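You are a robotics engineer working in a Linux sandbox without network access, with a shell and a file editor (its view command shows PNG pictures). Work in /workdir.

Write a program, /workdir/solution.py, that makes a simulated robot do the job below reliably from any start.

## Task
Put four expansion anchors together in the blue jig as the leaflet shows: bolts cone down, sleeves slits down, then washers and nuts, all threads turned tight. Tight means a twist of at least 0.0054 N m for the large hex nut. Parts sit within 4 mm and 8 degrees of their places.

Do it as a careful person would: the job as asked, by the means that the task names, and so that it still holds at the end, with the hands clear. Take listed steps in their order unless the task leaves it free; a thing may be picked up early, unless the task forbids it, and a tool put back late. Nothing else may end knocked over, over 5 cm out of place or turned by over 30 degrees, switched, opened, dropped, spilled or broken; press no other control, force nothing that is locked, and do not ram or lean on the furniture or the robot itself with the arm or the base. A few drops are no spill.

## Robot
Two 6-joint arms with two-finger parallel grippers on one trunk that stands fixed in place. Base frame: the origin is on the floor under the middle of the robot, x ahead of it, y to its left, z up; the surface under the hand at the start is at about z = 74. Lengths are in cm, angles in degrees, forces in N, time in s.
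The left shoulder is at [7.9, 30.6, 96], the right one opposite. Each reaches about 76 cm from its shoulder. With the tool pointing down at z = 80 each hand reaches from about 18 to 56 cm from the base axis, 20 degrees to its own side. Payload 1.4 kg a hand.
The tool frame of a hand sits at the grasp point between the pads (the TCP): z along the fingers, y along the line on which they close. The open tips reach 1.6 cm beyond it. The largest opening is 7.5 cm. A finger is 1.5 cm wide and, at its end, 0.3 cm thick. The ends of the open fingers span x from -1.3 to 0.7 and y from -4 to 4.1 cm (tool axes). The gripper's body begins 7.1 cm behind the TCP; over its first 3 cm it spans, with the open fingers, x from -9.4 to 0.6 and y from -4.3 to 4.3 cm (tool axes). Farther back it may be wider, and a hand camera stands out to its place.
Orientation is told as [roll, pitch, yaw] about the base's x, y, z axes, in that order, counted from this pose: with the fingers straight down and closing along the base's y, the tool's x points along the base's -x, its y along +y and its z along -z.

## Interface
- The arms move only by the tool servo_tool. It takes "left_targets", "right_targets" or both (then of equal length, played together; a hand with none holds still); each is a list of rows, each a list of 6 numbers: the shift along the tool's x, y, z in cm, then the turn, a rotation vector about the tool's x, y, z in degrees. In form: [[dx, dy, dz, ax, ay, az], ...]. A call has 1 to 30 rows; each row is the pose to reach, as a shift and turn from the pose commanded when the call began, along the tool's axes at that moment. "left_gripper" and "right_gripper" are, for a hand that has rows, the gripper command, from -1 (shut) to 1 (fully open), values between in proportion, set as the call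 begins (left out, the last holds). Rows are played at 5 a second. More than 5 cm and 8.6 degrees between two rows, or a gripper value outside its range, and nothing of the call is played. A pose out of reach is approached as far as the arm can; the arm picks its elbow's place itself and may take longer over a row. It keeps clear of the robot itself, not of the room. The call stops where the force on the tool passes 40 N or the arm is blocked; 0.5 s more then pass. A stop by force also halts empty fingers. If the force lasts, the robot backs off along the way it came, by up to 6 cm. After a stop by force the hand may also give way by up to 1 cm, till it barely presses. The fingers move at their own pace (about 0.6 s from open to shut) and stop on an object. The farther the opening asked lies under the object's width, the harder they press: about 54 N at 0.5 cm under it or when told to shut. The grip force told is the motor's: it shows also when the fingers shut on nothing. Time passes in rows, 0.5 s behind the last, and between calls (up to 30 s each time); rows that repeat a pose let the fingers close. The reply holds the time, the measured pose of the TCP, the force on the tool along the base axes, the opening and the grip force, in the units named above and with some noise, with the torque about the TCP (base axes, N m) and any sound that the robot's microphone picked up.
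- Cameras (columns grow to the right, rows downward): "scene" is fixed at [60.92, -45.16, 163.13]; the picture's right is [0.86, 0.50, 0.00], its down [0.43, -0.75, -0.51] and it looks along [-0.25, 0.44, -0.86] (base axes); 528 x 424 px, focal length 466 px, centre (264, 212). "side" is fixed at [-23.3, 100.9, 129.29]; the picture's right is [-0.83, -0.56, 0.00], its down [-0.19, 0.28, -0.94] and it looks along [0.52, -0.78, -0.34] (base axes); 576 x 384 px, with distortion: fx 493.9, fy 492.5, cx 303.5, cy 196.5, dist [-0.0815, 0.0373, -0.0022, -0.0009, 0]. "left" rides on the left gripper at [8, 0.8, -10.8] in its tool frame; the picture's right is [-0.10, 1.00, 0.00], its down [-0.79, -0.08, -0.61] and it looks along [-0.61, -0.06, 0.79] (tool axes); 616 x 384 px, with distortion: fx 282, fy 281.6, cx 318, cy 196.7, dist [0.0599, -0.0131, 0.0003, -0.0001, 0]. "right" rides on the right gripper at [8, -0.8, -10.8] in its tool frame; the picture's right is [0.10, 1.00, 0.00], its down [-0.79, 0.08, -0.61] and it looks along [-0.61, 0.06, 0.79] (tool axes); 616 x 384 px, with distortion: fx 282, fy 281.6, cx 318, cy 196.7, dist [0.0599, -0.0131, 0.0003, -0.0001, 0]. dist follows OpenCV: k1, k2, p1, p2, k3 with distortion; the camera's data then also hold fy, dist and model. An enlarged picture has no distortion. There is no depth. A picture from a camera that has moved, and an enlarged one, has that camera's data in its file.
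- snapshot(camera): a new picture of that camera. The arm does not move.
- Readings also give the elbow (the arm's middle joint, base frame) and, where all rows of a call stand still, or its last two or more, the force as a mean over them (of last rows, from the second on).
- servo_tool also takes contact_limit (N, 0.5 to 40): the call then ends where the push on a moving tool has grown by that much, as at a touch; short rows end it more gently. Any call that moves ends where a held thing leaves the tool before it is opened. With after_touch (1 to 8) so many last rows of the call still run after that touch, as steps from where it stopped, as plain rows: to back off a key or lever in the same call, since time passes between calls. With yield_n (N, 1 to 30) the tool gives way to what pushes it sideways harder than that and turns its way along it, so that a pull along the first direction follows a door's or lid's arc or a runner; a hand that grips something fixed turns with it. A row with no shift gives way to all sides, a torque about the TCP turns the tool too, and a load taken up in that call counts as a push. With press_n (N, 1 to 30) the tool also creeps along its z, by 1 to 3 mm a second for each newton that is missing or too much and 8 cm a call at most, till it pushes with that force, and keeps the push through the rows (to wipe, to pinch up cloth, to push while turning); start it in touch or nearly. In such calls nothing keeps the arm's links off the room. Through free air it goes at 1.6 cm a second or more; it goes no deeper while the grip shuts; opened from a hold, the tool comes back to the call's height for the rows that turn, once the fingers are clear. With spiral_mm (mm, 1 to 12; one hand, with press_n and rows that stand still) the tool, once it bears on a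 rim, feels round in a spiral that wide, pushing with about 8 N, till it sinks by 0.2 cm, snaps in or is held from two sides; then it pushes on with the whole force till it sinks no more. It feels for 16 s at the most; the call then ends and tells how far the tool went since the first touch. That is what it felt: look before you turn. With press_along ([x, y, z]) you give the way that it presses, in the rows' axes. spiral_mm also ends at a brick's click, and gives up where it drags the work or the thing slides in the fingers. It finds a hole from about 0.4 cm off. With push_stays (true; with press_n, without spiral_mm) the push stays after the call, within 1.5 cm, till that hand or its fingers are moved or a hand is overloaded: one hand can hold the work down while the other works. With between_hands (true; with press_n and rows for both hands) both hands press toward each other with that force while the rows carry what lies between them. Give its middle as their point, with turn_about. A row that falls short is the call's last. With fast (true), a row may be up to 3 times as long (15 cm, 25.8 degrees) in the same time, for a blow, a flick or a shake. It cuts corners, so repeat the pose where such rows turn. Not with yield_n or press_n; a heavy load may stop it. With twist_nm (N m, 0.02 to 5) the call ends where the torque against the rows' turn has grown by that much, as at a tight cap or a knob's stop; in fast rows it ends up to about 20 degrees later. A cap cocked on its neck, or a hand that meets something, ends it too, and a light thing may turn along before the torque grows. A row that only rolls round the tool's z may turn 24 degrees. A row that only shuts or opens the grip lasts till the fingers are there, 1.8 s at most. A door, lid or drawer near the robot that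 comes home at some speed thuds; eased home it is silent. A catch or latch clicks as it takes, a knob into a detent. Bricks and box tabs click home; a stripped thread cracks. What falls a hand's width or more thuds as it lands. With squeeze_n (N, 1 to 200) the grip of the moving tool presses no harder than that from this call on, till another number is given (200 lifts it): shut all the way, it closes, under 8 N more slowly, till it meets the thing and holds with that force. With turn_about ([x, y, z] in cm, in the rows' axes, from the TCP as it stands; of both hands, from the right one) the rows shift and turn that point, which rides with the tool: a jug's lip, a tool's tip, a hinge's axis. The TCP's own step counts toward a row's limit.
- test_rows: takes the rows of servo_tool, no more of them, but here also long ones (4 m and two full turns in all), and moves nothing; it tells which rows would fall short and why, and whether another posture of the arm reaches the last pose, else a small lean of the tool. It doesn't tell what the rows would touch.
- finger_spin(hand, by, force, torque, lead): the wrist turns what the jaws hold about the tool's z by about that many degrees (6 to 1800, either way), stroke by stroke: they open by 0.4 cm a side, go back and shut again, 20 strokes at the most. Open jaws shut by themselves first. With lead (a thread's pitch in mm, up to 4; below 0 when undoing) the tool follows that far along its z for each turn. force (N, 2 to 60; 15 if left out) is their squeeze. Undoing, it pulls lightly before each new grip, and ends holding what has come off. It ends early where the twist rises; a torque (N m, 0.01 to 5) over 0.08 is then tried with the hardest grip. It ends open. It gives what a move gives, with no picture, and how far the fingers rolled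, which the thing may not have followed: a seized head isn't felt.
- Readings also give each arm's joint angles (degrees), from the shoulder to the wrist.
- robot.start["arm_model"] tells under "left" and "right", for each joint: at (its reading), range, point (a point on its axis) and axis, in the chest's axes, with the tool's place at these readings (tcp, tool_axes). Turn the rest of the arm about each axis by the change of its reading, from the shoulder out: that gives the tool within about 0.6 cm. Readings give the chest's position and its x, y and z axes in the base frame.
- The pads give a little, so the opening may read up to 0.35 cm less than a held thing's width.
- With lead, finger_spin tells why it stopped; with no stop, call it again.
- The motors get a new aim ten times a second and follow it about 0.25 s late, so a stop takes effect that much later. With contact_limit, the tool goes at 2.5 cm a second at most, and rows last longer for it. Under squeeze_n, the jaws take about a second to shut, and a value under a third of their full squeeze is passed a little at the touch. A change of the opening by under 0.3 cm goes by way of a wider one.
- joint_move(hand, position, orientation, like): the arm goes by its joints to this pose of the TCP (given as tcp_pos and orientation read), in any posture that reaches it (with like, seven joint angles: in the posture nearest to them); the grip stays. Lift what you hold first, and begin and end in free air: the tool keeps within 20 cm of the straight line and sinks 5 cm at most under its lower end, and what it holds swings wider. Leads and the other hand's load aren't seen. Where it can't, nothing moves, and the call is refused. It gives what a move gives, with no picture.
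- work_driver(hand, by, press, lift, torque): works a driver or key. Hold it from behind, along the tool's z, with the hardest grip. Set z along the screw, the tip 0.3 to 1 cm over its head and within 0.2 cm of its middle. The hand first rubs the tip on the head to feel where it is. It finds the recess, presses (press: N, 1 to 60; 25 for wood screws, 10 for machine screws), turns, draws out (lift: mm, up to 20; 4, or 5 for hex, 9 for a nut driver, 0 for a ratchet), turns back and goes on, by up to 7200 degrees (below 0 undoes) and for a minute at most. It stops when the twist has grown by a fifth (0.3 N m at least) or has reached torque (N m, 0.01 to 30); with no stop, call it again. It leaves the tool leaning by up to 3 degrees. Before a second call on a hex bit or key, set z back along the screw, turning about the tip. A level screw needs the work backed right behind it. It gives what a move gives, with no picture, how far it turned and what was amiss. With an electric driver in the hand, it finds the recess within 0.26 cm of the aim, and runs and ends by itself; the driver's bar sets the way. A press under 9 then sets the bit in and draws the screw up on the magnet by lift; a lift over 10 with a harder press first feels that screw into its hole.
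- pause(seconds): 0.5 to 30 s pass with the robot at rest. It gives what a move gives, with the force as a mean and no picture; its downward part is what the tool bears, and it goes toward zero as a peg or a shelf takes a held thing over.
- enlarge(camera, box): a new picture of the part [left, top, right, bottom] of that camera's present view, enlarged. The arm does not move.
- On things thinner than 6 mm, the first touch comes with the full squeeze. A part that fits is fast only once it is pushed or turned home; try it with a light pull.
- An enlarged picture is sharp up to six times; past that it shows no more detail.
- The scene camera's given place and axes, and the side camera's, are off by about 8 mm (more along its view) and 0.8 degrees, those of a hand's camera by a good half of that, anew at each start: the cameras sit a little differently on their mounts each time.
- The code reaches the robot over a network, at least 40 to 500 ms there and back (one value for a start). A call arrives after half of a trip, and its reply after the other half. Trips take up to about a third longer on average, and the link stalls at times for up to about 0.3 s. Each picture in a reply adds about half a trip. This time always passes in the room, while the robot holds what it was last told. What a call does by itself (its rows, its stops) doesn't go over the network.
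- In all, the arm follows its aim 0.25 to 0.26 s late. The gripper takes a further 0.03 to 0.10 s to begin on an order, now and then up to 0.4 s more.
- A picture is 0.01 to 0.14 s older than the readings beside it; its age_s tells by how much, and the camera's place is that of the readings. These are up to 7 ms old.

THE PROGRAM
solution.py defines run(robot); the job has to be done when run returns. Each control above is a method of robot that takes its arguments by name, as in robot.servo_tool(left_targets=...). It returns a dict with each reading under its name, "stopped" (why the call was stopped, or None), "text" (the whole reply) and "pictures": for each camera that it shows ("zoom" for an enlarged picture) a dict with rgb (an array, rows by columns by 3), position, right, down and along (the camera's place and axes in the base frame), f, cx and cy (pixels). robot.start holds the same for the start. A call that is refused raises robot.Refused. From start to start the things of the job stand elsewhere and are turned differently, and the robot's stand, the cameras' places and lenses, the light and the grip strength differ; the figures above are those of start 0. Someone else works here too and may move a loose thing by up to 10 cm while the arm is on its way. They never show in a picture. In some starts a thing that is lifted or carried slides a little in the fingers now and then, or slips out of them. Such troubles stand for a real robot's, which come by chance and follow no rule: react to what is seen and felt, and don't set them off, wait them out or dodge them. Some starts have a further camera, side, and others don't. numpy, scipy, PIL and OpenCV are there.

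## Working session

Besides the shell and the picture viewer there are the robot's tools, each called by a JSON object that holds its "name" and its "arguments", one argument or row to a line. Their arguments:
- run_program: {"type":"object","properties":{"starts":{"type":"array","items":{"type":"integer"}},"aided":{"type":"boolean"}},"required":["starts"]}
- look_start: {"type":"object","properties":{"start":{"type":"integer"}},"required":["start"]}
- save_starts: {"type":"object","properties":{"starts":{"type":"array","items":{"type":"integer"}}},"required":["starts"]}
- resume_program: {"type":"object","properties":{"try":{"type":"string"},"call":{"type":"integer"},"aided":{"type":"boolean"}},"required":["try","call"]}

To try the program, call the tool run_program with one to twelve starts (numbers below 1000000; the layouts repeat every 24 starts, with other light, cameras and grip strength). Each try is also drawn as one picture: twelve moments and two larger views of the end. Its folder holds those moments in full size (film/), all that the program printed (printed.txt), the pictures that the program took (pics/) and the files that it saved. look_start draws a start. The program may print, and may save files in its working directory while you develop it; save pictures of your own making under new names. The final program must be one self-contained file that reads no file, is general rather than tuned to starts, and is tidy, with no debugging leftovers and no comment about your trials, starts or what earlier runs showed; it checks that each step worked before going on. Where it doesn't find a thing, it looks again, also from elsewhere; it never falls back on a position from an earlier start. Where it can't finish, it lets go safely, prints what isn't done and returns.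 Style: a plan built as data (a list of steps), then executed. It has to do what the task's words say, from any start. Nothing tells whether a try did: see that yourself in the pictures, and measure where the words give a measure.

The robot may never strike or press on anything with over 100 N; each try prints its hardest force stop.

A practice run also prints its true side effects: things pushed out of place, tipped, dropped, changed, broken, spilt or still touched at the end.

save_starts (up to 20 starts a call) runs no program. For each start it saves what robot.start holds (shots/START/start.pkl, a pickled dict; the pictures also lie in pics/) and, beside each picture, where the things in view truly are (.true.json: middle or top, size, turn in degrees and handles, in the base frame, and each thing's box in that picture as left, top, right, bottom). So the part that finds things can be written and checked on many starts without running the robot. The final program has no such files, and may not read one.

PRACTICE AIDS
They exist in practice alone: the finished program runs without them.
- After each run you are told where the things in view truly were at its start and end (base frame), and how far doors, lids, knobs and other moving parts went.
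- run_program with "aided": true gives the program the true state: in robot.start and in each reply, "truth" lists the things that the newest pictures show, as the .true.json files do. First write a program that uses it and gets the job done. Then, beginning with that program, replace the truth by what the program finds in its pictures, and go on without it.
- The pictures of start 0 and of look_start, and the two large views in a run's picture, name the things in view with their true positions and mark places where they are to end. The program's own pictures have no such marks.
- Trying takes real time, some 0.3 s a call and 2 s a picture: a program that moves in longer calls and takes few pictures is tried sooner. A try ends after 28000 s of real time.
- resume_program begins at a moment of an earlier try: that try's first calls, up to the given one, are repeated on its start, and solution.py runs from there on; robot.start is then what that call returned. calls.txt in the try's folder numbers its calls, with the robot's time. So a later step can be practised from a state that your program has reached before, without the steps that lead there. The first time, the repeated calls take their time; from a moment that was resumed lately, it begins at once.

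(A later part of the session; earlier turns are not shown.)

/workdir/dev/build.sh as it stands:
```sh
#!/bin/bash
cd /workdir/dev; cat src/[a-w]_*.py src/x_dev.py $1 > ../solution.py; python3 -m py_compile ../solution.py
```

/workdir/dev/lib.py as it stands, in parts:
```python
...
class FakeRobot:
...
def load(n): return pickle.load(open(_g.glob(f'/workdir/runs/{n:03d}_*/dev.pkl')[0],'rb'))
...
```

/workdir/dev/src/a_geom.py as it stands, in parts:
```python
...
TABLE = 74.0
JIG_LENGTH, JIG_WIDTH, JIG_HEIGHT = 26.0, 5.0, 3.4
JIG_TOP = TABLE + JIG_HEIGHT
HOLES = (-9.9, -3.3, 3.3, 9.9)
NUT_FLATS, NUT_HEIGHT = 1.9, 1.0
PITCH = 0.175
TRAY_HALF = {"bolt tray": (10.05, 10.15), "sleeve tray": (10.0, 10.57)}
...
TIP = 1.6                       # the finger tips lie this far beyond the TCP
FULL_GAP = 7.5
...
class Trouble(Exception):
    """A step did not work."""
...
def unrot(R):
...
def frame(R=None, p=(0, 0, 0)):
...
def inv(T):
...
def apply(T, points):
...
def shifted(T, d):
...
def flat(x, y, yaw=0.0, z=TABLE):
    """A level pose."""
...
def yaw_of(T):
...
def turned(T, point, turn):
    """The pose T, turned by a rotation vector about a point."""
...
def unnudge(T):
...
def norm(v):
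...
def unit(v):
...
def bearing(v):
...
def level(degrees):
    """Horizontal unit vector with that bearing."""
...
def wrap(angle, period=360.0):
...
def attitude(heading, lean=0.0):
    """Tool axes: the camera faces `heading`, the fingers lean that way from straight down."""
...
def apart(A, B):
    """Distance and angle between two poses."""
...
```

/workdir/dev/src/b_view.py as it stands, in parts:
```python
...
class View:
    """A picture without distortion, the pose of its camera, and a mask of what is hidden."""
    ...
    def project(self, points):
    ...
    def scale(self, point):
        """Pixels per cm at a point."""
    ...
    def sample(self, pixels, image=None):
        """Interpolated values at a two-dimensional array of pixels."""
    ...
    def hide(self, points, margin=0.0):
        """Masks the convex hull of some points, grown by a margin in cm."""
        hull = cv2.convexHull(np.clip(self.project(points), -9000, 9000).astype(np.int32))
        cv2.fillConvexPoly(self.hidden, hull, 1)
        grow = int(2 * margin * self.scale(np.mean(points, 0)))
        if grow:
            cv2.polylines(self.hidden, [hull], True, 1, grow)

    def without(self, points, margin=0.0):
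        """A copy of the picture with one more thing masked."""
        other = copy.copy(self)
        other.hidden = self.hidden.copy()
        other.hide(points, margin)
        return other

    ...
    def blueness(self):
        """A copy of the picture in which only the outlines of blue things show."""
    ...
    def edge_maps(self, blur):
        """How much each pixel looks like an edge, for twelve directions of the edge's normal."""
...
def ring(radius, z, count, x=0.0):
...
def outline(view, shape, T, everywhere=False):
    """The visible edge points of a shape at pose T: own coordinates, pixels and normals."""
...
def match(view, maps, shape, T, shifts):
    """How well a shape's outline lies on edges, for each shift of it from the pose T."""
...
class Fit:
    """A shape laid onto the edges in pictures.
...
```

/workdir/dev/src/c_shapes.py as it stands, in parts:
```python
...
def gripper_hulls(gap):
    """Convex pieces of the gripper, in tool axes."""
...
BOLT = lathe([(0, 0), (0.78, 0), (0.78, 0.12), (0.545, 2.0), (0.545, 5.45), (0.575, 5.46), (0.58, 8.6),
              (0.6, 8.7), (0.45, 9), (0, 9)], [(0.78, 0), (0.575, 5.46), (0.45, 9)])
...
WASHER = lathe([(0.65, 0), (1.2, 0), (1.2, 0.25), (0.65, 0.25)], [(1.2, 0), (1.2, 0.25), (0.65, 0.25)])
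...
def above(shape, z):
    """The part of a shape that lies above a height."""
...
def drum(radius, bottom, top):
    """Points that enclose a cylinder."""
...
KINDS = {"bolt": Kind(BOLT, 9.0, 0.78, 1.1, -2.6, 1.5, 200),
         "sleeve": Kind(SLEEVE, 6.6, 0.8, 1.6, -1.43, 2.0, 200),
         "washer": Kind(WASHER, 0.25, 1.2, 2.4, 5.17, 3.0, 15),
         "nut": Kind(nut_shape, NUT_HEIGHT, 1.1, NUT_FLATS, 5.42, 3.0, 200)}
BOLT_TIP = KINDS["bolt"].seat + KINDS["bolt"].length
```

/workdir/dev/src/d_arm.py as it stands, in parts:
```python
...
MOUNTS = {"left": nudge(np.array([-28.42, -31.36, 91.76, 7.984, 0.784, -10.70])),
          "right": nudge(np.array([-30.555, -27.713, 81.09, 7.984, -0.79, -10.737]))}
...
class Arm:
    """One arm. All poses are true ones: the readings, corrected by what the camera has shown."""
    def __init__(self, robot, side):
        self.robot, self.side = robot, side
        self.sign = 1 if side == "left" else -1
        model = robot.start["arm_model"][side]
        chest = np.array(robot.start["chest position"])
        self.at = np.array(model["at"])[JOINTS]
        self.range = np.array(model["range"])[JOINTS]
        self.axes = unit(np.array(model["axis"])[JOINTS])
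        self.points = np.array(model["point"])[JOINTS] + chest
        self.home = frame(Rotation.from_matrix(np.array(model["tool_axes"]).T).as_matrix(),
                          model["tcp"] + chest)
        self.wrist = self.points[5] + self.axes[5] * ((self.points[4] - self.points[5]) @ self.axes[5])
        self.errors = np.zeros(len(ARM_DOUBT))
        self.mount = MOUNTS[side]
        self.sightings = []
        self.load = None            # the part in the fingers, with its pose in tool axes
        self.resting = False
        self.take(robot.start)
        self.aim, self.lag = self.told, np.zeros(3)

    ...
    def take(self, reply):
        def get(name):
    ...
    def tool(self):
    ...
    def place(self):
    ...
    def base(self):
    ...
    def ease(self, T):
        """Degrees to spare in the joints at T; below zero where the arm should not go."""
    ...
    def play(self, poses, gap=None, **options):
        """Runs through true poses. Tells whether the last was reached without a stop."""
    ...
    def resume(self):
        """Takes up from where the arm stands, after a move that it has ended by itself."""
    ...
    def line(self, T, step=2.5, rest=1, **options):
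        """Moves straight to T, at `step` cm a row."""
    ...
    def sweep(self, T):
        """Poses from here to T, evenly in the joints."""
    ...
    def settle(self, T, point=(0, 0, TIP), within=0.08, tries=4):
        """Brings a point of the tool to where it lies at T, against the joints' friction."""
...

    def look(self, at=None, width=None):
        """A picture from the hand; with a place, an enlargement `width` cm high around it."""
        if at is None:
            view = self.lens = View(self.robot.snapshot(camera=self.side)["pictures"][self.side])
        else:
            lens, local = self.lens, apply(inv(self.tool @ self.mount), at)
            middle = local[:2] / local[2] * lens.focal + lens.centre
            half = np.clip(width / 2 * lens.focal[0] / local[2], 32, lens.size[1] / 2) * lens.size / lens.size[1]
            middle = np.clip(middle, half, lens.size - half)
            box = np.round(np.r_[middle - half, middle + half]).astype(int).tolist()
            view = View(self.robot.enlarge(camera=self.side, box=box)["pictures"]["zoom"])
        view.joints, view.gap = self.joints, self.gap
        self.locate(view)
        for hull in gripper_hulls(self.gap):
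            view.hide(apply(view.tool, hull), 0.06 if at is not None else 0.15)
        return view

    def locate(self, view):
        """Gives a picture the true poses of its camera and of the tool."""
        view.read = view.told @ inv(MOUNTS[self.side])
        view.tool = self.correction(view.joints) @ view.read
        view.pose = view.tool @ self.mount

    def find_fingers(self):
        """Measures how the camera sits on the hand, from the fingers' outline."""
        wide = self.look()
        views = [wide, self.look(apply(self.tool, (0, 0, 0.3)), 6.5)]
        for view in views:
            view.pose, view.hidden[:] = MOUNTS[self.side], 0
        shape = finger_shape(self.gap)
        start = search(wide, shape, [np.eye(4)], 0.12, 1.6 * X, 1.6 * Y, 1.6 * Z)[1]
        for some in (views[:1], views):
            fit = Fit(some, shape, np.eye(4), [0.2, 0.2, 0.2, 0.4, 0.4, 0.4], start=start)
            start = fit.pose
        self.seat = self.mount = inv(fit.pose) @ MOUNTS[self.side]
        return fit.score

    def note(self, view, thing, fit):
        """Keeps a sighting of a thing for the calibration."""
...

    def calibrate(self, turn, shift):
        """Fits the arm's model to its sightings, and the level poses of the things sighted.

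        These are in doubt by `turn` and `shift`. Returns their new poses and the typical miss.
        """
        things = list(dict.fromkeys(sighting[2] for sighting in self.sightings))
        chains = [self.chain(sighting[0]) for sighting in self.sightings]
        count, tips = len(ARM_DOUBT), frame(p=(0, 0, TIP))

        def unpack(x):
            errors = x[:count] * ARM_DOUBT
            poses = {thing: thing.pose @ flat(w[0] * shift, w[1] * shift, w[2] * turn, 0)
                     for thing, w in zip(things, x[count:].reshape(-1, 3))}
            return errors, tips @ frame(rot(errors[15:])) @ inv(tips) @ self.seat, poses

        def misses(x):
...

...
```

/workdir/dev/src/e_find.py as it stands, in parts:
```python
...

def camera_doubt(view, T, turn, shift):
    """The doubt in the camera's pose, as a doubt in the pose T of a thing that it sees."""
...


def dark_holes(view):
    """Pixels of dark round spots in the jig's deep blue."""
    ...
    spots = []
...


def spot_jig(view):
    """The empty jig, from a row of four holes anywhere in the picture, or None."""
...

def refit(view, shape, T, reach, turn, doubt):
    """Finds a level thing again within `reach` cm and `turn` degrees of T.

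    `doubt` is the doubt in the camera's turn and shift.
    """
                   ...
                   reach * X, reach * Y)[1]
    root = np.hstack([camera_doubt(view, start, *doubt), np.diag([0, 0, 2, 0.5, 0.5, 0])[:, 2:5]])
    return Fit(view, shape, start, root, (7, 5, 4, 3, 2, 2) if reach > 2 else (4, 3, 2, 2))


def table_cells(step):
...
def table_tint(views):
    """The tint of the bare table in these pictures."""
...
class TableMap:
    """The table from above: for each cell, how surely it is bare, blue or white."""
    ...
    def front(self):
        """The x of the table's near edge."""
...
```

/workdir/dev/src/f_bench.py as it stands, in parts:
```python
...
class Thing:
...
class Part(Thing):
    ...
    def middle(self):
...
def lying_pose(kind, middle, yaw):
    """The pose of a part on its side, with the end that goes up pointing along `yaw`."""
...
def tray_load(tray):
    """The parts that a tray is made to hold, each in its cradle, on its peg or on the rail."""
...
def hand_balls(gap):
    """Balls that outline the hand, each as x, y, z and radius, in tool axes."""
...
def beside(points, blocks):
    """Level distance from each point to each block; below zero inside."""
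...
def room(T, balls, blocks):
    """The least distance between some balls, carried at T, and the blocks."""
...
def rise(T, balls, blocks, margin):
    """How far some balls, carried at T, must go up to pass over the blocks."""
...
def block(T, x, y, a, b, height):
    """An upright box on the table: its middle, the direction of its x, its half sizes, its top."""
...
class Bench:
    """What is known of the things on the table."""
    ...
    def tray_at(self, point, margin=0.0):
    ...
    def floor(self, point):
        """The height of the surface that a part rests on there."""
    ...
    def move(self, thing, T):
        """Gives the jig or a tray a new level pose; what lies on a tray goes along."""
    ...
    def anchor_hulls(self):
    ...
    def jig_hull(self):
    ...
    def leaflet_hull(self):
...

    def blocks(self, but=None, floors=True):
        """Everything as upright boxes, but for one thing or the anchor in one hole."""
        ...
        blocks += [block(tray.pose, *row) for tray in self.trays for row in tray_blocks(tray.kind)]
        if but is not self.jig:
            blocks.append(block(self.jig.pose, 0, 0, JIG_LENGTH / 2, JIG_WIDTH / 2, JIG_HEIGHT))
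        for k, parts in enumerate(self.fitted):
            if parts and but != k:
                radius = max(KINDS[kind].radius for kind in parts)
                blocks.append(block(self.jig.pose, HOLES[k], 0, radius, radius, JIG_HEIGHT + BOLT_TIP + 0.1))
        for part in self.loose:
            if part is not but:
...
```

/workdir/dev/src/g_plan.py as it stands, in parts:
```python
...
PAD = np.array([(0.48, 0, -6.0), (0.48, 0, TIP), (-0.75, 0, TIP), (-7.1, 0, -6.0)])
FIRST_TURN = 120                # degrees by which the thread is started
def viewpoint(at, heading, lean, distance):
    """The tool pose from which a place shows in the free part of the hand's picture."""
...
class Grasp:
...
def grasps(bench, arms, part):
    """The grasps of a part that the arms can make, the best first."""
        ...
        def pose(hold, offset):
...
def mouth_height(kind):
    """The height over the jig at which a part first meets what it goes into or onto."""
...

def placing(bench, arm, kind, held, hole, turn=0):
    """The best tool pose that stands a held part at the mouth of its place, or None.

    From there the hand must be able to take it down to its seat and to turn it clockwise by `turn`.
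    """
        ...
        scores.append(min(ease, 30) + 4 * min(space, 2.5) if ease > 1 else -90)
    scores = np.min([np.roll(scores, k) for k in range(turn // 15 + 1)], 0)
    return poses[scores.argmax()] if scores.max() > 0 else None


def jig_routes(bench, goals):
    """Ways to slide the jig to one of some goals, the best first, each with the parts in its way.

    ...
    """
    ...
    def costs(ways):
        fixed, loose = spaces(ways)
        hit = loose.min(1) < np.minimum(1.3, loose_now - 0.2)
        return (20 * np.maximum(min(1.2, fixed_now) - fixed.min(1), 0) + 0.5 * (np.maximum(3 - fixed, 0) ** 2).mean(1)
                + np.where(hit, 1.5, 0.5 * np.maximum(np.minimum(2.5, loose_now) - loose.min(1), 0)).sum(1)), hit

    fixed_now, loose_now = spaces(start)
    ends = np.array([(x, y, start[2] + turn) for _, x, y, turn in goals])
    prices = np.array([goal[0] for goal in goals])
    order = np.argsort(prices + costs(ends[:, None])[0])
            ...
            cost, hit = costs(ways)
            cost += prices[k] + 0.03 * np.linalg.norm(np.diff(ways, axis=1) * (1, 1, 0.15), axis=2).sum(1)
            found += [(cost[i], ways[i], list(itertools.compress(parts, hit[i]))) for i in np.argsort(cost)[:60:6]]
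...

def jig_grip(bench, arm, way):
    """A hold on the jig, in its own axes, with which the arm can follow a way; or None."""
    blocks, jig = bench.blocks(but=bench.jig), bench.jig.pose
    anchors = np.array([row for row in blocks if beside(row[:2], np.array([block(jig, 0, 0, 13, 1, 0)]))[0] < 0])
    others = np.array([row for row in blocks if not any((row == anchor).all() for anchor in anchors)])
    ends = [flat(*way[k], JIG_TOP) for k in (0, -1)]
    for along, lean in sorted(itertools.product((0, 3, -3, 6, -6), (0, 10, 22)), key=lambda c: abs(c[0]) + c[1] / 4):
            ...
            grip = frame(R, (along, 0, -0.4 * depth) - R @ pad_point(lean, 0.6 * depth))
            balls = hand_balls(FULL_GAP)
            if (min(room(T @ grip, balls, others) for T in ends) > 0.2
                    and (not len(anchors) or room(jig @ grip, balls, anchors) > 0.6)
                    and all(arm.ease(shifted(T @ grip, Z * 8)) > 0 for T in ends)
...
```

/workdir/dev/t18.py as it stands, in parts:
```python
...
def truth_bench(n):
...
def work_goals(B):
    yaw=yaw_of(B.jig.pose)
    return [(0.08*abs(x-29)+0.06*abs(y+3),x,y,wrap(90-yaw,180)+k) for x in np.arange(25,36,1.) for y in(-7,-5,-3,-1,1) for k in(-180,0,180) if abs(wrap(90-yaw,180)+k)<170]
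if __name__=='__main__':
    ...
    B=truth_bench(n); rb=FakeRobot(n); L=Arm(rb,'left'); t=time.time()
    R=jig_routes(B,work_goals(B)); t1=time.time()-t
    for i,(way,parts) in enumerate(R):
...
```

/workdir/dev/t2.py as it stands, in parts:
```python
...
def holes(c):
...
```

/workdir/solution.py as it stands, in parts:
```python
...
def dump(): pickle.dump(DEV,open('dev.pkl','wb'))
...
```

View /workdir/dev/m.png

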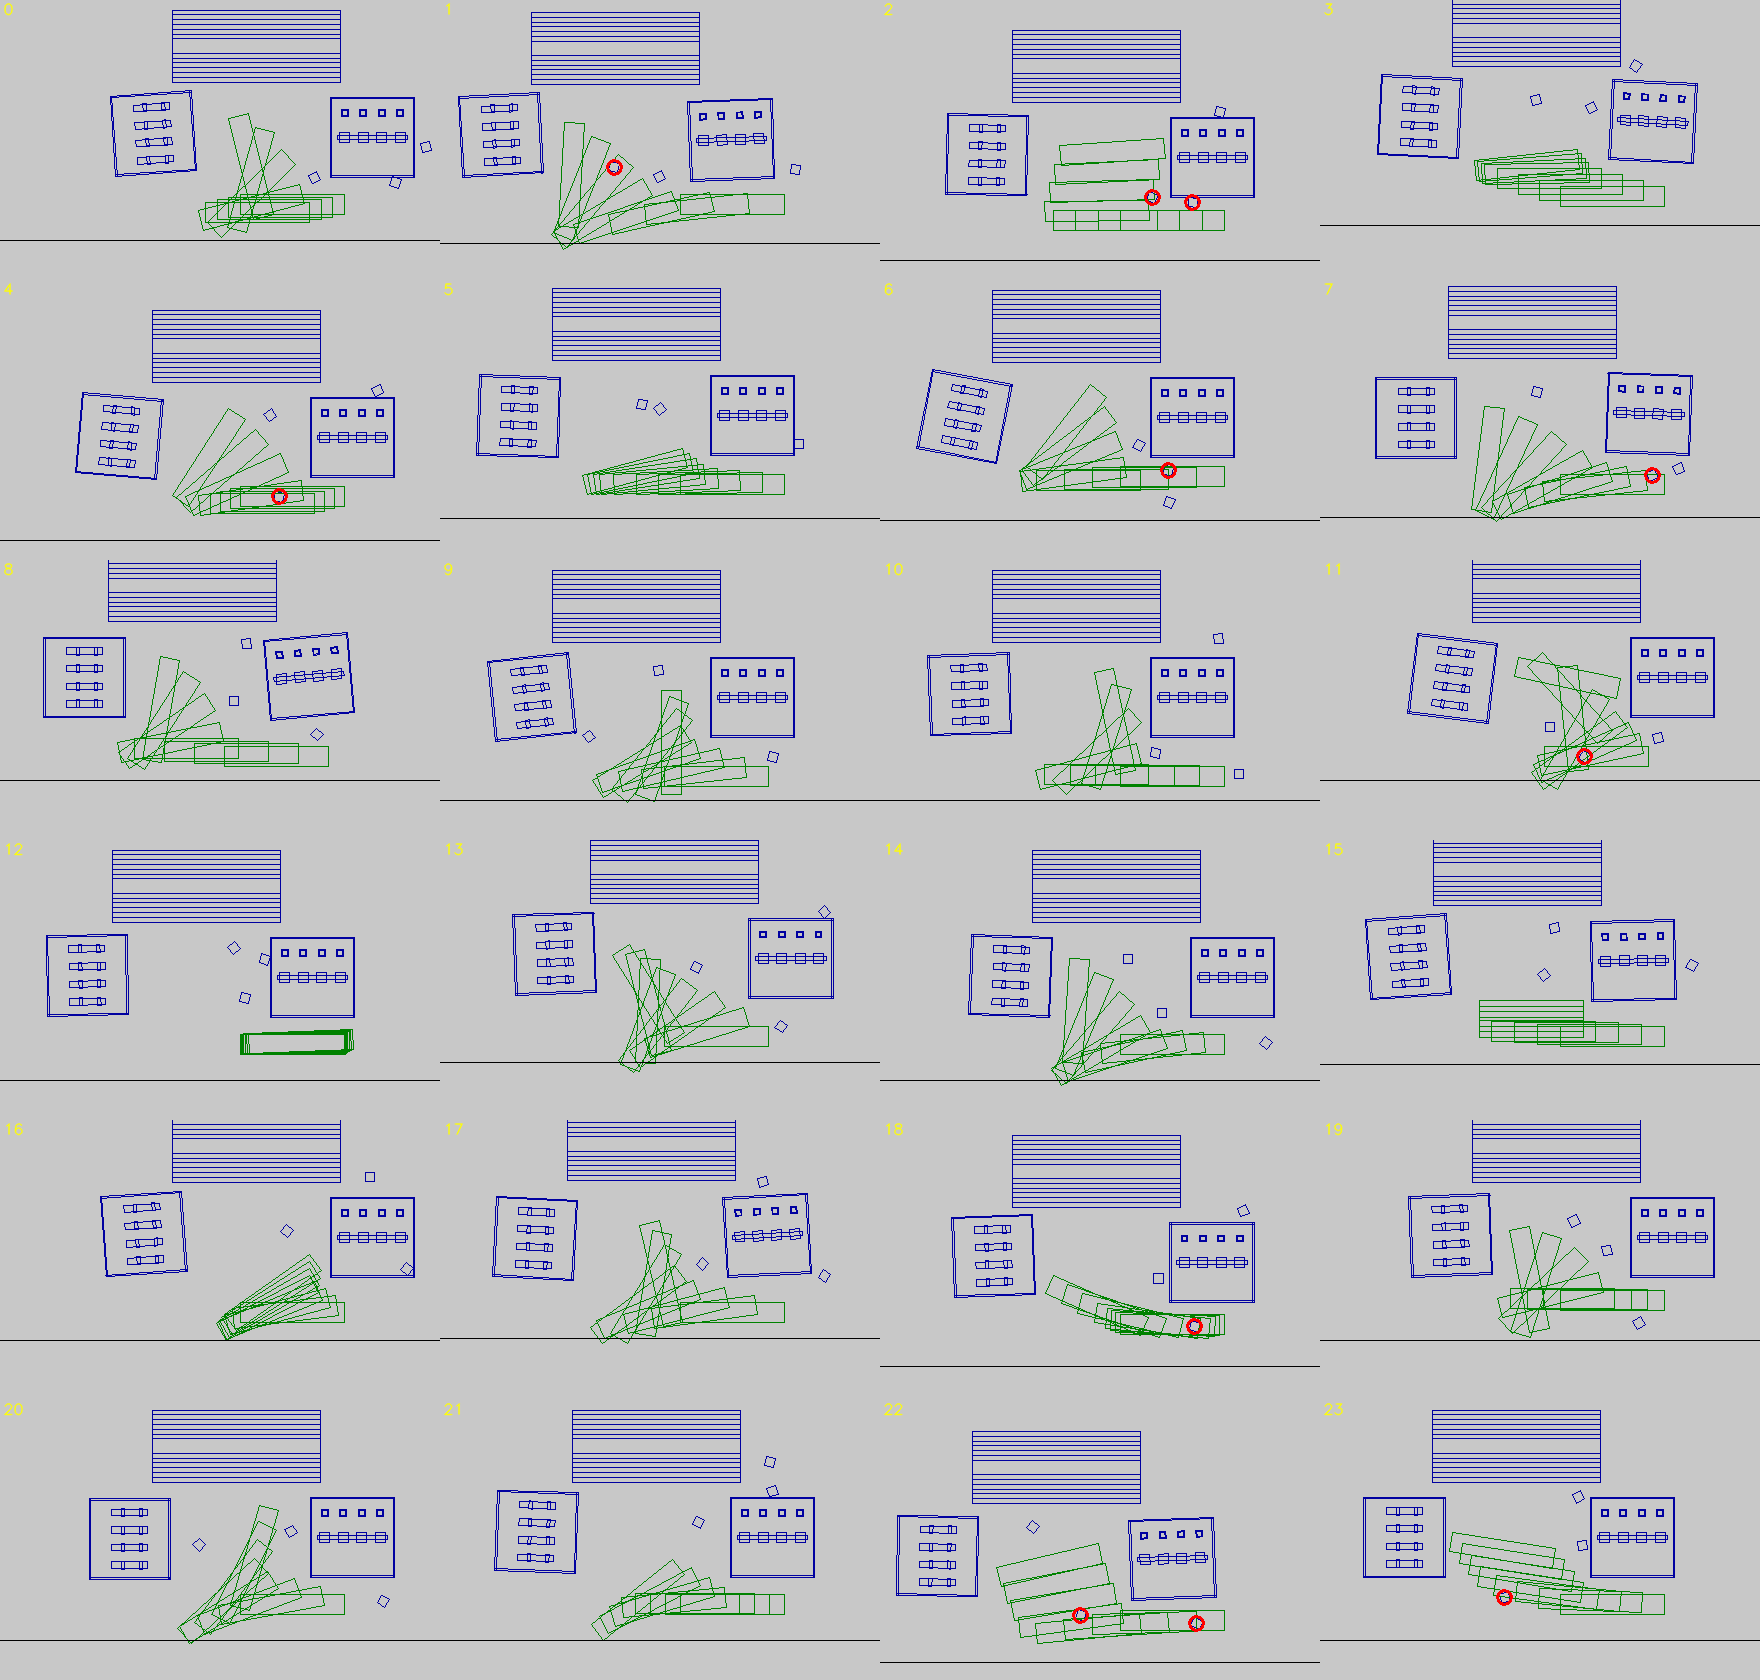

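```bash
cd /workdir && python3 - <<'E'
p='dev/src/f_bench.py'; s=open(p).read()
s=s.replace('''        if but is not self.jig:
            blocks.append(block(self.jig.pose, 0, 0, JIG_LENGTH / 2, JIG_WIDTH / 2, JIG_HEIGHT))
        for k, parts in enumerate(self.fitted):
            if parts and but != k:
                radius = max(KINDS[kind].radius for kind in parts)
                blocks.append(block(self.jig.pose, HOLES[k], 0, radius, radius, JIG_HEIGHT + BOLT_TIP + 0.1))
''','''        if but is not self.jig:
            blocks += [block(self.jig.pose, 0, 0, JIG_LENGTH / 2, JIG_WIDTH / 2, JIG_HEIGHT)] + self.anchor_blocks(but)
''')
s=s.replace('''    def blocks(self, but=None''','''    def anchor_blocks(self, but=None):
        radii = {k: max(KINDS[kind].radius for kind in parts) for k, parts in enumerate(self.fitted) if parts}
        return [block(self.jig.pose, HOLES[k], 0, radius, radius, JIG_HEIGHT + BOLT_TIP + 0.1)
                for k, radius in radii.items() if k != but]

    def blocks(self, but=None''')
open(p,'w').write(s)
p='dev/src/g_plan.py'; s=open(p).read()
s=s.replace("def jig_routes(bench, goals):","def jig_routes(bench, arm, goals):")
s=s.replace('''        hit = loose.min(1) < np.minimum(1.3, loose_now - 0.2)
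        return (20 * np.maximum(min(1.2, fixed_now) - fixed.min(1), 0) + 0.5 * (np.maximum(3 - fixed, 0) ** 2).mean(1)
                + np.where(hit, 1.5, 0.5 * np.maximum(np.minimum(2.5, loose_now) - loose.min(1), 0)).sum(1)), hit
''','''        hit = loose.min(1) < np.minimum(1.3, loose_now - 0.2)
        roll = ways[..., 2] - np.degrees(np.arctan2(ways[..., 1] - arm.base[1], ways[..., 0] - arm.base[0]))
        roll = np.minimum(*(abs(wrap(roll + heading)).max(1) for heading in (0, 180)))
        return (20 * np.maximum(min(1.2, fixed_now) - fixed.min(1), 0) + 0.5 * (np.maximum(3 - fixed, 0) ** 2).mean(1)
                + np.where(hit, 1.2, 0.5 * np.maximum(np.minimum(2.5, loose_now) - loose.min(1), 0)).sum(1)
                + np.maximum(roll - 106, 0)), hit
''')
s=s.replace("(1, 1, 0.15)","(1, 1, 0.3)")
s=s.replace('''    blocks, jig = bench.blocks(but=bench.jig), bench.jig.pose
    anchors = np.array([row for row in blocks if beside(row[:2], np.array([block(jig, 0, 0, 13, 1, 0)]))[0] < 0])
    others = np.array([row for row in blocks if not any((row == anchor).all() for anchor in anchors)])
    ends''','''    blocks, anchors, balls = bench.blocks(but=bench.jig), bench.anchor_blocks(), hand_balls(FULL_GAP)
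    ends''')
s=s.replace('''            balls = hand_balls(FULL_GAP)
            if (min(room(T @ grip, balls, others) for T in ends) > 0.2
                    and (not len(anchors) or room(jig @ grip, balls, anchors) > 0.6)''','''            if (min(room(T @ grip, balls, blocks) for T in ends) > 0.2
                    and (not anchors or room(ends[0] @ grip, balls, np.array(anchors)) > 0.6)''')
open(p,'w').write(s)
p='dev/t18.py'; s=open(p).read()
s=s.replace("jig_routes(B,","jig_routes(B,L,").replace("0.06*abs(y+3)","0.1*abs(y+3)").replace("(-7,-5,-3,-1,1)","(-7,-5,-3,-1)")
open(p,'w').write(s)
E
cat > dev/t19.py <<'E'
exec(open('/workdir/dev/t18.py').read().split("if __name__")[0])
import sys
for n in range(int(sys.argv[1]),int(sys.argv[2])):
    B=truth_bench(n); rb=FakeRobot(n); L,R=Arm(rb,'left'),Arm(rb,'right'); t=time.time()
    for i,(way,parts) in enumerate(jig_routes(B,L,work_goals(B))):
        if jig_grip(B,L,way) is not None: break
    B.jig.pose=flat(*way[-1,:2],90,JIG_TOP); line=f'{n} [{i} {way[-1,0]:.0f},{way[-1,1]:.0f} {way[-1,2]-way[0,2]:.0f} {len(parts)}]'
    for kind in KINDS:
        line+=' |'
        for hole,part in enumerate(sorted(B.parts(kind),key=lambda p:p.middle[1])):
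            if kind!='nut' and hole in(1,2): B.loose.remove(part); B.fitted[hole].append(kind); continue
            G=grasps(B,[L] if kind=='bolt' else [R] if kind!='nut' else [L,R],part); ok=None
            for j,g in enumerate(G[:6]):
                if placing(B,g.arm,kind,inv(g.pose)@part.pose,hole,FIRST_TURN*(kind=='nut')) is not None: ok=g; break
            g=ok or (G[0] if G else None)
            line+=' NONE' if g is None else f" {'' if ok else '!'}{g.arm.side[0]}{math.degrees(math.acos(min(1,-g.pose[2,2]))):.0f}:{g.cost:.1f}"
            B.loose.remove(part); B.fitted[hole].append(kind)
    print(line,f'{time.time()-t:.0f}s',flush=True)
E
(python3 dev/t19.py 0 12 > /tmp/a.txt 2>&1 & python3 dev/t19.py 12 24 > /tmp/b.txt 2>&1; wait); cat /tmp/a.txt /tmp/b.txt
```

```text
0 [0 29,-3 -104 0] | l40:0.8 l40:0.5 | r20:0.3 r20:0.3 | r0:0.4 r0:0.4 | r0:0.3 r10:1.0 r0:0.1 13s
1 [0 29,-3 -87 1] | l40:0.4 l40:0.4 | r20:0.3 r30:0.5 | r0:0.3 r12:0.4 | r0:0.1 l0:0.3 l0:0.3 10s
2 [0 25,-3 -4 2] | l40:0.4 l40:0.4 | r20:0.3 r20:0.3 | r0:0.4 r0:0.3 | r0:1.6 r0:3.7 r0:0.3 13s
3 [0 30,-3 -6 0] | l40:0.4 l40:0.4 | r20:0.3 r30:0.5 | r0:0.4 r12:0.4 | r32:1.1 l20:0.6 l10:0.4 7s
4 [0 26,-3 -57 1] | l40:0.4 l40:0.4 | r20:0.3 r20:0.3 | r0:0.4 r0:0.3 | r10:1.0 NONE l10:0.4 12s
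5 [0 29,-3 -15 0] | l40:0.4 l40:0.4 | r20:0.3 r20:0.4 | r0:0.4 r12:0.4 | r0:0.8 l0:0.3 l0:0.3 9s
6 [0 31,-3 -52 1] | l40:0.4 l40:0.3 | r20:0.3 r20:0.3 | r0:0.4 r0:0.4 | r0:0.6 NONE l0:0.4 11s
7 [0 29,-3 -83 1] | l40:0.4 l40:0.4 | r20:0.3 r20:0.3 | r0:0.4 r0:0.3 | r0:0.1 NONE l10:0.4 10s
8 [0 31,-3 -80 0] | l40:0.4 l40:0.5 | r20:0.3 r30:0.5 | r0:0.4 r24:0.6 | r0:0.3 l32:0.9 l0:0.1 7s
9 [0 29,-3 -90 1] | l40:0.4 l40:0.4 | r20:0.3 r20:0.3 | r0:0.4 r0:0.4 | NONE l10:0.4 l0:0.3 9s
10 [0 26,-3 -102 0] | l40:0.4 l40:0.4 | r20:0.3 r20:0.3 | r0:0.4 r0:0.4 | r0:0.2 !r32:0.9 l0:0.3 11s
11 [0 32,-3 12 3] | l40:0.4 l40:0.4 | r20:0.3 r20:0.3 | r0:0.4 r0:0.4 | r0:2.1 NONE l0:0.3 10s
12 [0 29,-3 -2 0] | l40:0.4 l40:0.4 | r20:0.3 r20:0.3 | r0:0.4 r0:0.4 | l20:1.3 l0:0.3 l10:0.5 10s
13 [0 31,-3 -122 1] | l40:0.4 l41:0.7 | r20:0.3 r20:0.3 | r0:0.4 r0:0.4 | r32:1.1 NONE l10:0.4 11s
14 [0 29,-3 -86 0] | l40:0.4 l40:0.4 | r20:0.3 r20:0.3 | r0:0.4 r0:0.3 | r0:0.3 r0:0.3 l10:0.4 11s
15 [0 31,-3 0 0] | l40:0.4 l41:0.7 | r20:0.3 r30:0.5 | r0:0.4 r0:0.6 | r0:0.0 l20:0.7 l0:0.3 8s
16 [0 32,-3 -35 0] | l40:0.4 l41:0.7 | r20:0.3 r20:0.3 | r0:0.4 r0:0.4 | r32:2.6 r32:0.9 r20:0.6 9s
17 [0 32,-3 -103 0] | l40:0.4 l40:0.4 | r20:0.3 r30:0.5 | r0:0.4 r12:0.4 | r0:0.3 r32:1.4 l0:0.3 9s
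18 [0 29,-3 24 1] | l40:0.4 l40:0.4 | r20:0.3 r20:0.3 | r0:0.4 r0:0.3 | r0:0.5 NONE r0:0.3 12s
19 [0 35,-3 -101 0] | l40:0.4 l41:0.7 | r20:0.3 r20:0.3 | r0:0.4 r0:0.4 | r0:0.4 r10:0.4 l20:0.6 9s
20 [0 29,-3 -74 0] | l40:0.4 l40:0.4 | r20:0.3 r20:0.3 | r0:0.4 r0:0.3 | r0:0.3 r10:0.4 l0:0.3 9s
21 [0 29,-3 -39 0] | l40:0.4 l40:0.4 | r20:0.3 r20:0.3 | r0:0.4 r0:0.3 | r20:0.9 !r45:1.8 l10:0.4 10s
22 [0 25,-3 -13 2] | l40:0.4 l40:0.3 | r20:0.3 r20:0.3 | r0:0.3 r0:0.4 | NONE l0:0.3 l0:0.5 11s
23 [0 29,-3 9 1] | l40:0.4 l40:0.4 | r20:0.3 r20:0.3 | r0:0.4 r0:0.4 | r10:0.4 l32:0.9 l0:0.3 9s
```

```bash
cd /workdir && python3 - <<'E'
p='dev/src/d_arm.py'; s=open(p).read()
a=s.index("    def look(self"); b=s.index("    def locate(")
s=s[:a]+'''    def look(self, points=None, margin=0.0):
        """A picture from the hand: all of it, or enlarged to some points with a margin in cm."""
        if points is None:
            view = View(self.robot.snapshot(camera=self.side)["pictures"][self.side])
            self.lens = view.focal, view.centre, view.size
        else:
            focal, centre, size = self.lens
            local = apply(inv(self.tool @ self.mount), np.atleast_2d(points))
            pixels = local[:, :2] / np.maximum(local[:, 2:], 1) * focal + centre
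            half = np.ptp(pixels, axis=0) / 2 + margin * focal / max(local[:, 2].mean(), 1)
            half = size * np.clip((half / size).max(), 1 / 12, 1 / 2)
            middle = np.clip((pixels.min(0) + pixels.max(0)) / 2, half, size - half)
            box = np.round(np.r_[middle - half, middle + half]).astype(int).tolist()
            view = View(self.robot.enlarge(camera=self.side, box=box)["pictures"]["zoom"])
        view.joints = self.joints
        self.locate(view)
        for hull in gripper_hulls(self.gap):
            view.hide(apply(view.tool, hull), 0.15 if points is None else 0.06)
        return view

'''+s[b:]
s=s.replace("self.look(apply(self.tool, (0, 0, 0.3)), 6.5)","self.look(apply(self.tool, (0, 0, 0.3)), 3.25)")
s=s.replace("        self.mount = MOUNTS[side]\n","        self.mount = self.seat = MOUNTS[side]\n        self.lens = self.wood = None\n")
open(p,'w').write(s)
p='dev/src/e_find.py'; s=open(p).read()
a=s.index("def camera_doubt"); b=s.index("def dark_holes")
s=s[:a]+'''def doubt(T, about, turns, shifts):
    """The doubt in a pose for a Fit, from turns about a point and from shifts, in the room's axes."""
    R, lever = T[:3, :3].T, T[:3, 3] - about
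    return np.array([np.r_[R @ turn, R @ np.cross(np.radians(turn), lever)] for turn in turns]
                    + [np.r_[0, 0, 0, R @ shift] for shift in shifts]).T


def camera_doubt(view, T, turn, shift):
    """The doubt in the camera's pose, as a doubt in the pose T of a thing that it sees."""
    return doubt(T, view.eye, turn * np.eye(3), shift * np.eye(3))


'''+s[b:]
s=s.replace("def refit(view, shape, T, reach, turn, doubt):","def refit(view, shape, T, reach, turn, slack):").replace("`doubt` is the doubt in the camera","`slack` is the doubt in the camera").replace("camera_doubt(view, start, *doubt)","camera_doubt(view, start, *slack)")
s=s.rstrip('\n')+'''


def slits_at_origin(view, T):
    """Whether a sleeve's slits, which show as thin dark lines, are at the end taken as its origin."""
    eye = apply(inv(T), view.eye)
    around = np.array([level(bearing(eye) + angle) for angle in np.arange(-62, 63, 2)]) * KINDS["sleeve"].radius
    marks = []
    for heights in (np.linspace(0.3, 2.1, 19), np.linspace(4.5, 6.3, 19)):
        strip = view.sample(view.project(apply(T, around + heights[:, None, None] * Z))).mean((0, 2))
        marks.append(np.log(strip + 5))
    lines = [(ndi.grey_closing(a - b, 11) - (a - b)).max() for a, b in (marks, marks[::-1])]
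    return lines[0] > lines[1]


def tip_depth(view, nut):
    """How far the bolt's end lies under the top of the nut, from its rim in the nut's bore."""
    maps, depths = view.edge_maps(1.5), np.arange(-0.3, 0.9, 0.02)
    T = shifted(nut, Z * NUT_HEIGHT)
    scores = match(view, maps, lambda eye: ring(0.45, 0, 40), T, -depths[:, None] * Z)
    return float(depths[scores.argmax()])


'''
open(p,'w').write(s)
E
cat > dev/src/h_scout.py <<'E'
# -------------------------------------------------------- moving and looking

# First views of the table, each as the place looked at, the heading and the lean.
OVERVIEW = [((40, 22), 0, 0), ((42, 46), 0, 10), ((51, 22), 0, 22), ((48, -6), -50, 28), ((32, 6), -90, 5)]
SECOND_VIEWS = [((36, 8), -40, 0), ((34, 34), 40, 0), ((46, 10), -20, 15), ((44, 32), -70, 0), ((32, 20), -110, 0),
                ((34, -6), -70, 22)]
# Ways to look at one thing, each as the turn from facing it and the lean.
AROUND = [(0, 0), (60, 0), (-60, 0), (0, 30), (95, 10), (-95, 10), (45, 30), (-45, 30), (25, 45), (-25, 15),
          (25, 15), (-25, 45)]
TILES = list(itertools.product((29, 45, 60), (-24, 1, 26, 51)))
GOOD = 0.6          # the least score of a fit that is believed


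def rest_poses(kind):
    """The ways in which a part may rest on the table, each with its middle over the origin."""
    if kind == "nut":
        return [flat(0, 0, 0), flat(0, 0, 30)]
    if kind == "washer":
        return [flat(0, 0)]
    middle = Z * (TABLE + (0.7 if kind == "bolt" else 0.8))
    return [lying_pose(kind, middle, yaw) for yaw in range(0, 180, 10)] + [flat(0, 0)] * (kind == "sleeve")


class Scout:
    """Moves the hands about the bench and finds the things on it."""

    def __init__(self, robot):
        self.robot = robot
        self.left, self.right = self.arms = [Arm(robot, side) for side in ("left", "right")]
        self.bench = Bench()
        self.missed = np.array([42.0, -3.0, TABLE])      # where to begin a search

    # -- moving

    def fly(self, arm, goal, gap=None):
        """Goes to a pose, rising over whatever is on the way."""
        blocks, balls = self.bench.blocks(), hand_balls(round(max(arm.gap, gap or 0), 1))
        if arm.load:
            balls = np.vstack([balls, np.pad(arm.load.hull, ((0, 0), (0, 1)))])
        for _ in range(2):
            ways, lifts = [], []
            for T in arm.sweep(goal):
                inward = unit((arm.base - T[:3, 3]) * (1, 1, 0))
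                for pull in (0, 2, -2, 4, 6, -4, 8, 11, 14, 0):
                    way = shifted(T, inward * pull)
                    lift = rise(way, balls, blocks, 2.0)
                    if lift < 17 and arm.ease(shifted(way, Z * lift)) > -5:
                        break
                ways.append(way)
                lifts.append(lift)
            ways = [shifted(way, Z * lift) for way, lift in zip(ways, ndi.maximum_filter1d(lifts, 3))]
            arm.lag = np.zeros(3)
            arrived = arm.play(ways[:1] + ways + ways[-1:] + [goal, goal], gap)
            self.check_load(arm)
            if arrived or apart(arm.tool, goal)[0] < 1:
                return
        raise Trouble(f"the {arm.side} hand was stopped on its way")

    def rest(self, arm):
        if not arm.resting:
            self.fly(arm, frame(attitude(20 * arm.sign), (28, 39 * arm.sign, 98)))
            arm.resting = True

    def travel(self, arm, goal, gap=None):
        self.rest(self.right if arm is self.left else self.left)
        self.fly(arm, goal, gap)

    def check_load(self, arm):
        if arm.load and arm.gap < KINDS[arm.load.kind].width - 0.55:
            kind, arm.load, self.missed = arm.load.kind, None, arm.place
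            raise Trouble(f"the {kind} slipped out of the fingers")

    def vantages(self, arm, at, ways, distances):
        """Poses from which an arm can look at a place, one at most for each way of looking."""
        blocks, facing = self.bench.blocks(), bearing(at - arm.base)
        for turn, lean in ways:
            for distance in distances:
                T = viewpoint(at, facing + turn, lean, distance)
                if room(T, hand_balls(3.0), blocks) > 2.5 and arm.ease(T) > 4:
                    yield T
                    break

    def face(self, arm, at, distance, turn=0):
        """Takes a picture of a place, as squarely from above as the arm can; None if it is too far."""
        ways = sorted(itertools.product((0, 25, -25, 55, -55), range(0, 50, 8)), key=lambda w: abs(w[0]) / 3 + w[1])
        for T in self.vantages(arm, at, [(turn + more, lean) for more, lean in ways], (distance, distance + 5)):
            self.travel(arm, T, None if arm.load else 0.4)
            return arm.look()
        return None

    # -- the jig and the trays

    def see(self, arm, view, thing, reach=1.2, turn=3, slack=(1.0, 0.3)):
        """The fit of the jig or a tray in a picture, or None."""
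        hulls = self.bench.anchor_hulls() + ([apply(view.tool, arm.load.hull)] if arm.load else [])
        if thing is not self.bench.jig:
            view, hulls = view.blueness(), hulls + [self.bench.jig_hull()]
        view = view.without(hulls, 0.2)
        fit = refit(view, self.bench.shape(thing), thing.pose, reach, turn, slack)
        return fit if fit.score > GOOD and fit.count > 45 else None

    def circle(self, arm, thing, count, rough):
        """Sights a thing from several sides, for the calibration. Returns the pictures."""
        views, found = [], 0
        for T in self.vantages(arm, thing.place, AROUND, (30, 37, 45)):
            self.travel(arm, T, 0.4)
            views.append(arm.look())
            fit = self.see(arm, views[-1], thing, *((7, 9, (3.5, 0.7)) if rough else (2.5, 6, (2.0, 0.5))))
            if fit:
                arm.note(views[-1], thing, fit)
                found += 1
                if found == count:
                    break
        return views

    def calibrate(self, arm):
        """The left arm sets the places of things; the right arm keeps to them."""
        if len(arm.sightings) < 2:
            raise Trouble(f"the {arm.side} camera has seen too little to calibrate its arm")
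        for _ in range(2):
            poses, misses = arm.calibrate(*((10, 3) if arm is self.left else (0.7, 0.4)))
            arm.sightings = list(itertools.compress(arm.sightings, misses < 8))
            if misses.max() < 8 or not arm.sightings:
                break
        if np.median(misses) > 4:
            raise Trouble(f"the sightings of the {arm.side} camera do not agree")
        for thing, T in poses.items():
            self.bench.move(thing, T)

    def find_again(self, arm, thing):
        """Looks about for the jig or a tray that is not where it was."""
        for turn in (0, 60, -60):
            view = self.face(arm, thing.place, 38, turn)
            fit = view and self.see(arm, view, thing, 13, 45)
            if fit:
                self.bench.move(thing, fit.pose)
                return
        raise Trouble(f"the {thing.kind} was not found again")

    def see_jig(self, arm):
        """The jig's pose as the hand's camera shows it from where it is."""
        fit = self.see(arm, arm.look(), self.bench.jig)
        if not fit:
            self.find_again(arm, self.bench.jig)
            raise Trouble("the jig was not seen where it had been")
        self.bench.move(self.bench.jig, fit.pose)
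        return fit.pose

    def survey(self):
        """Calibrates both arms and finds everything on the table."""
        left, right = self.arms
        bench = self.bench = Bench()
        for arm in self.arms:
            arm.sightings = []
            if arm.gap < FULL_GAP - 0.2:
                arm.grip(FULL_GAP)
            if arm.find_fingers() < 0.75:
                self.rest(arm)
                arm.find_fingers()
        views, fit = [], None
        for at, heading, lean in OVERVIEW + SECOND_VIEWS:
            if fit and len(views) >= len(OVERVIEW):
                break
            self.travel(left, viewpoint(np.r_[at, TABLE], heading, lean, 34), 0.4)
            views.append(left.look())
            fit = spot_jig(views[-1]) or fit
        if not fit:
            raise Trouble("the jig was not found")
        bench.jig = Thing("jig", flat(*fit.place[:2], yaw_of(fit.pose), JIG_TOP))
        views += self.circle(left, bench.jig, 5, rough=True)
        self.calibrate(left)
        for view in views:
            left.locate(view)

        table, left.wood = TableMap(views), table_tint(views)
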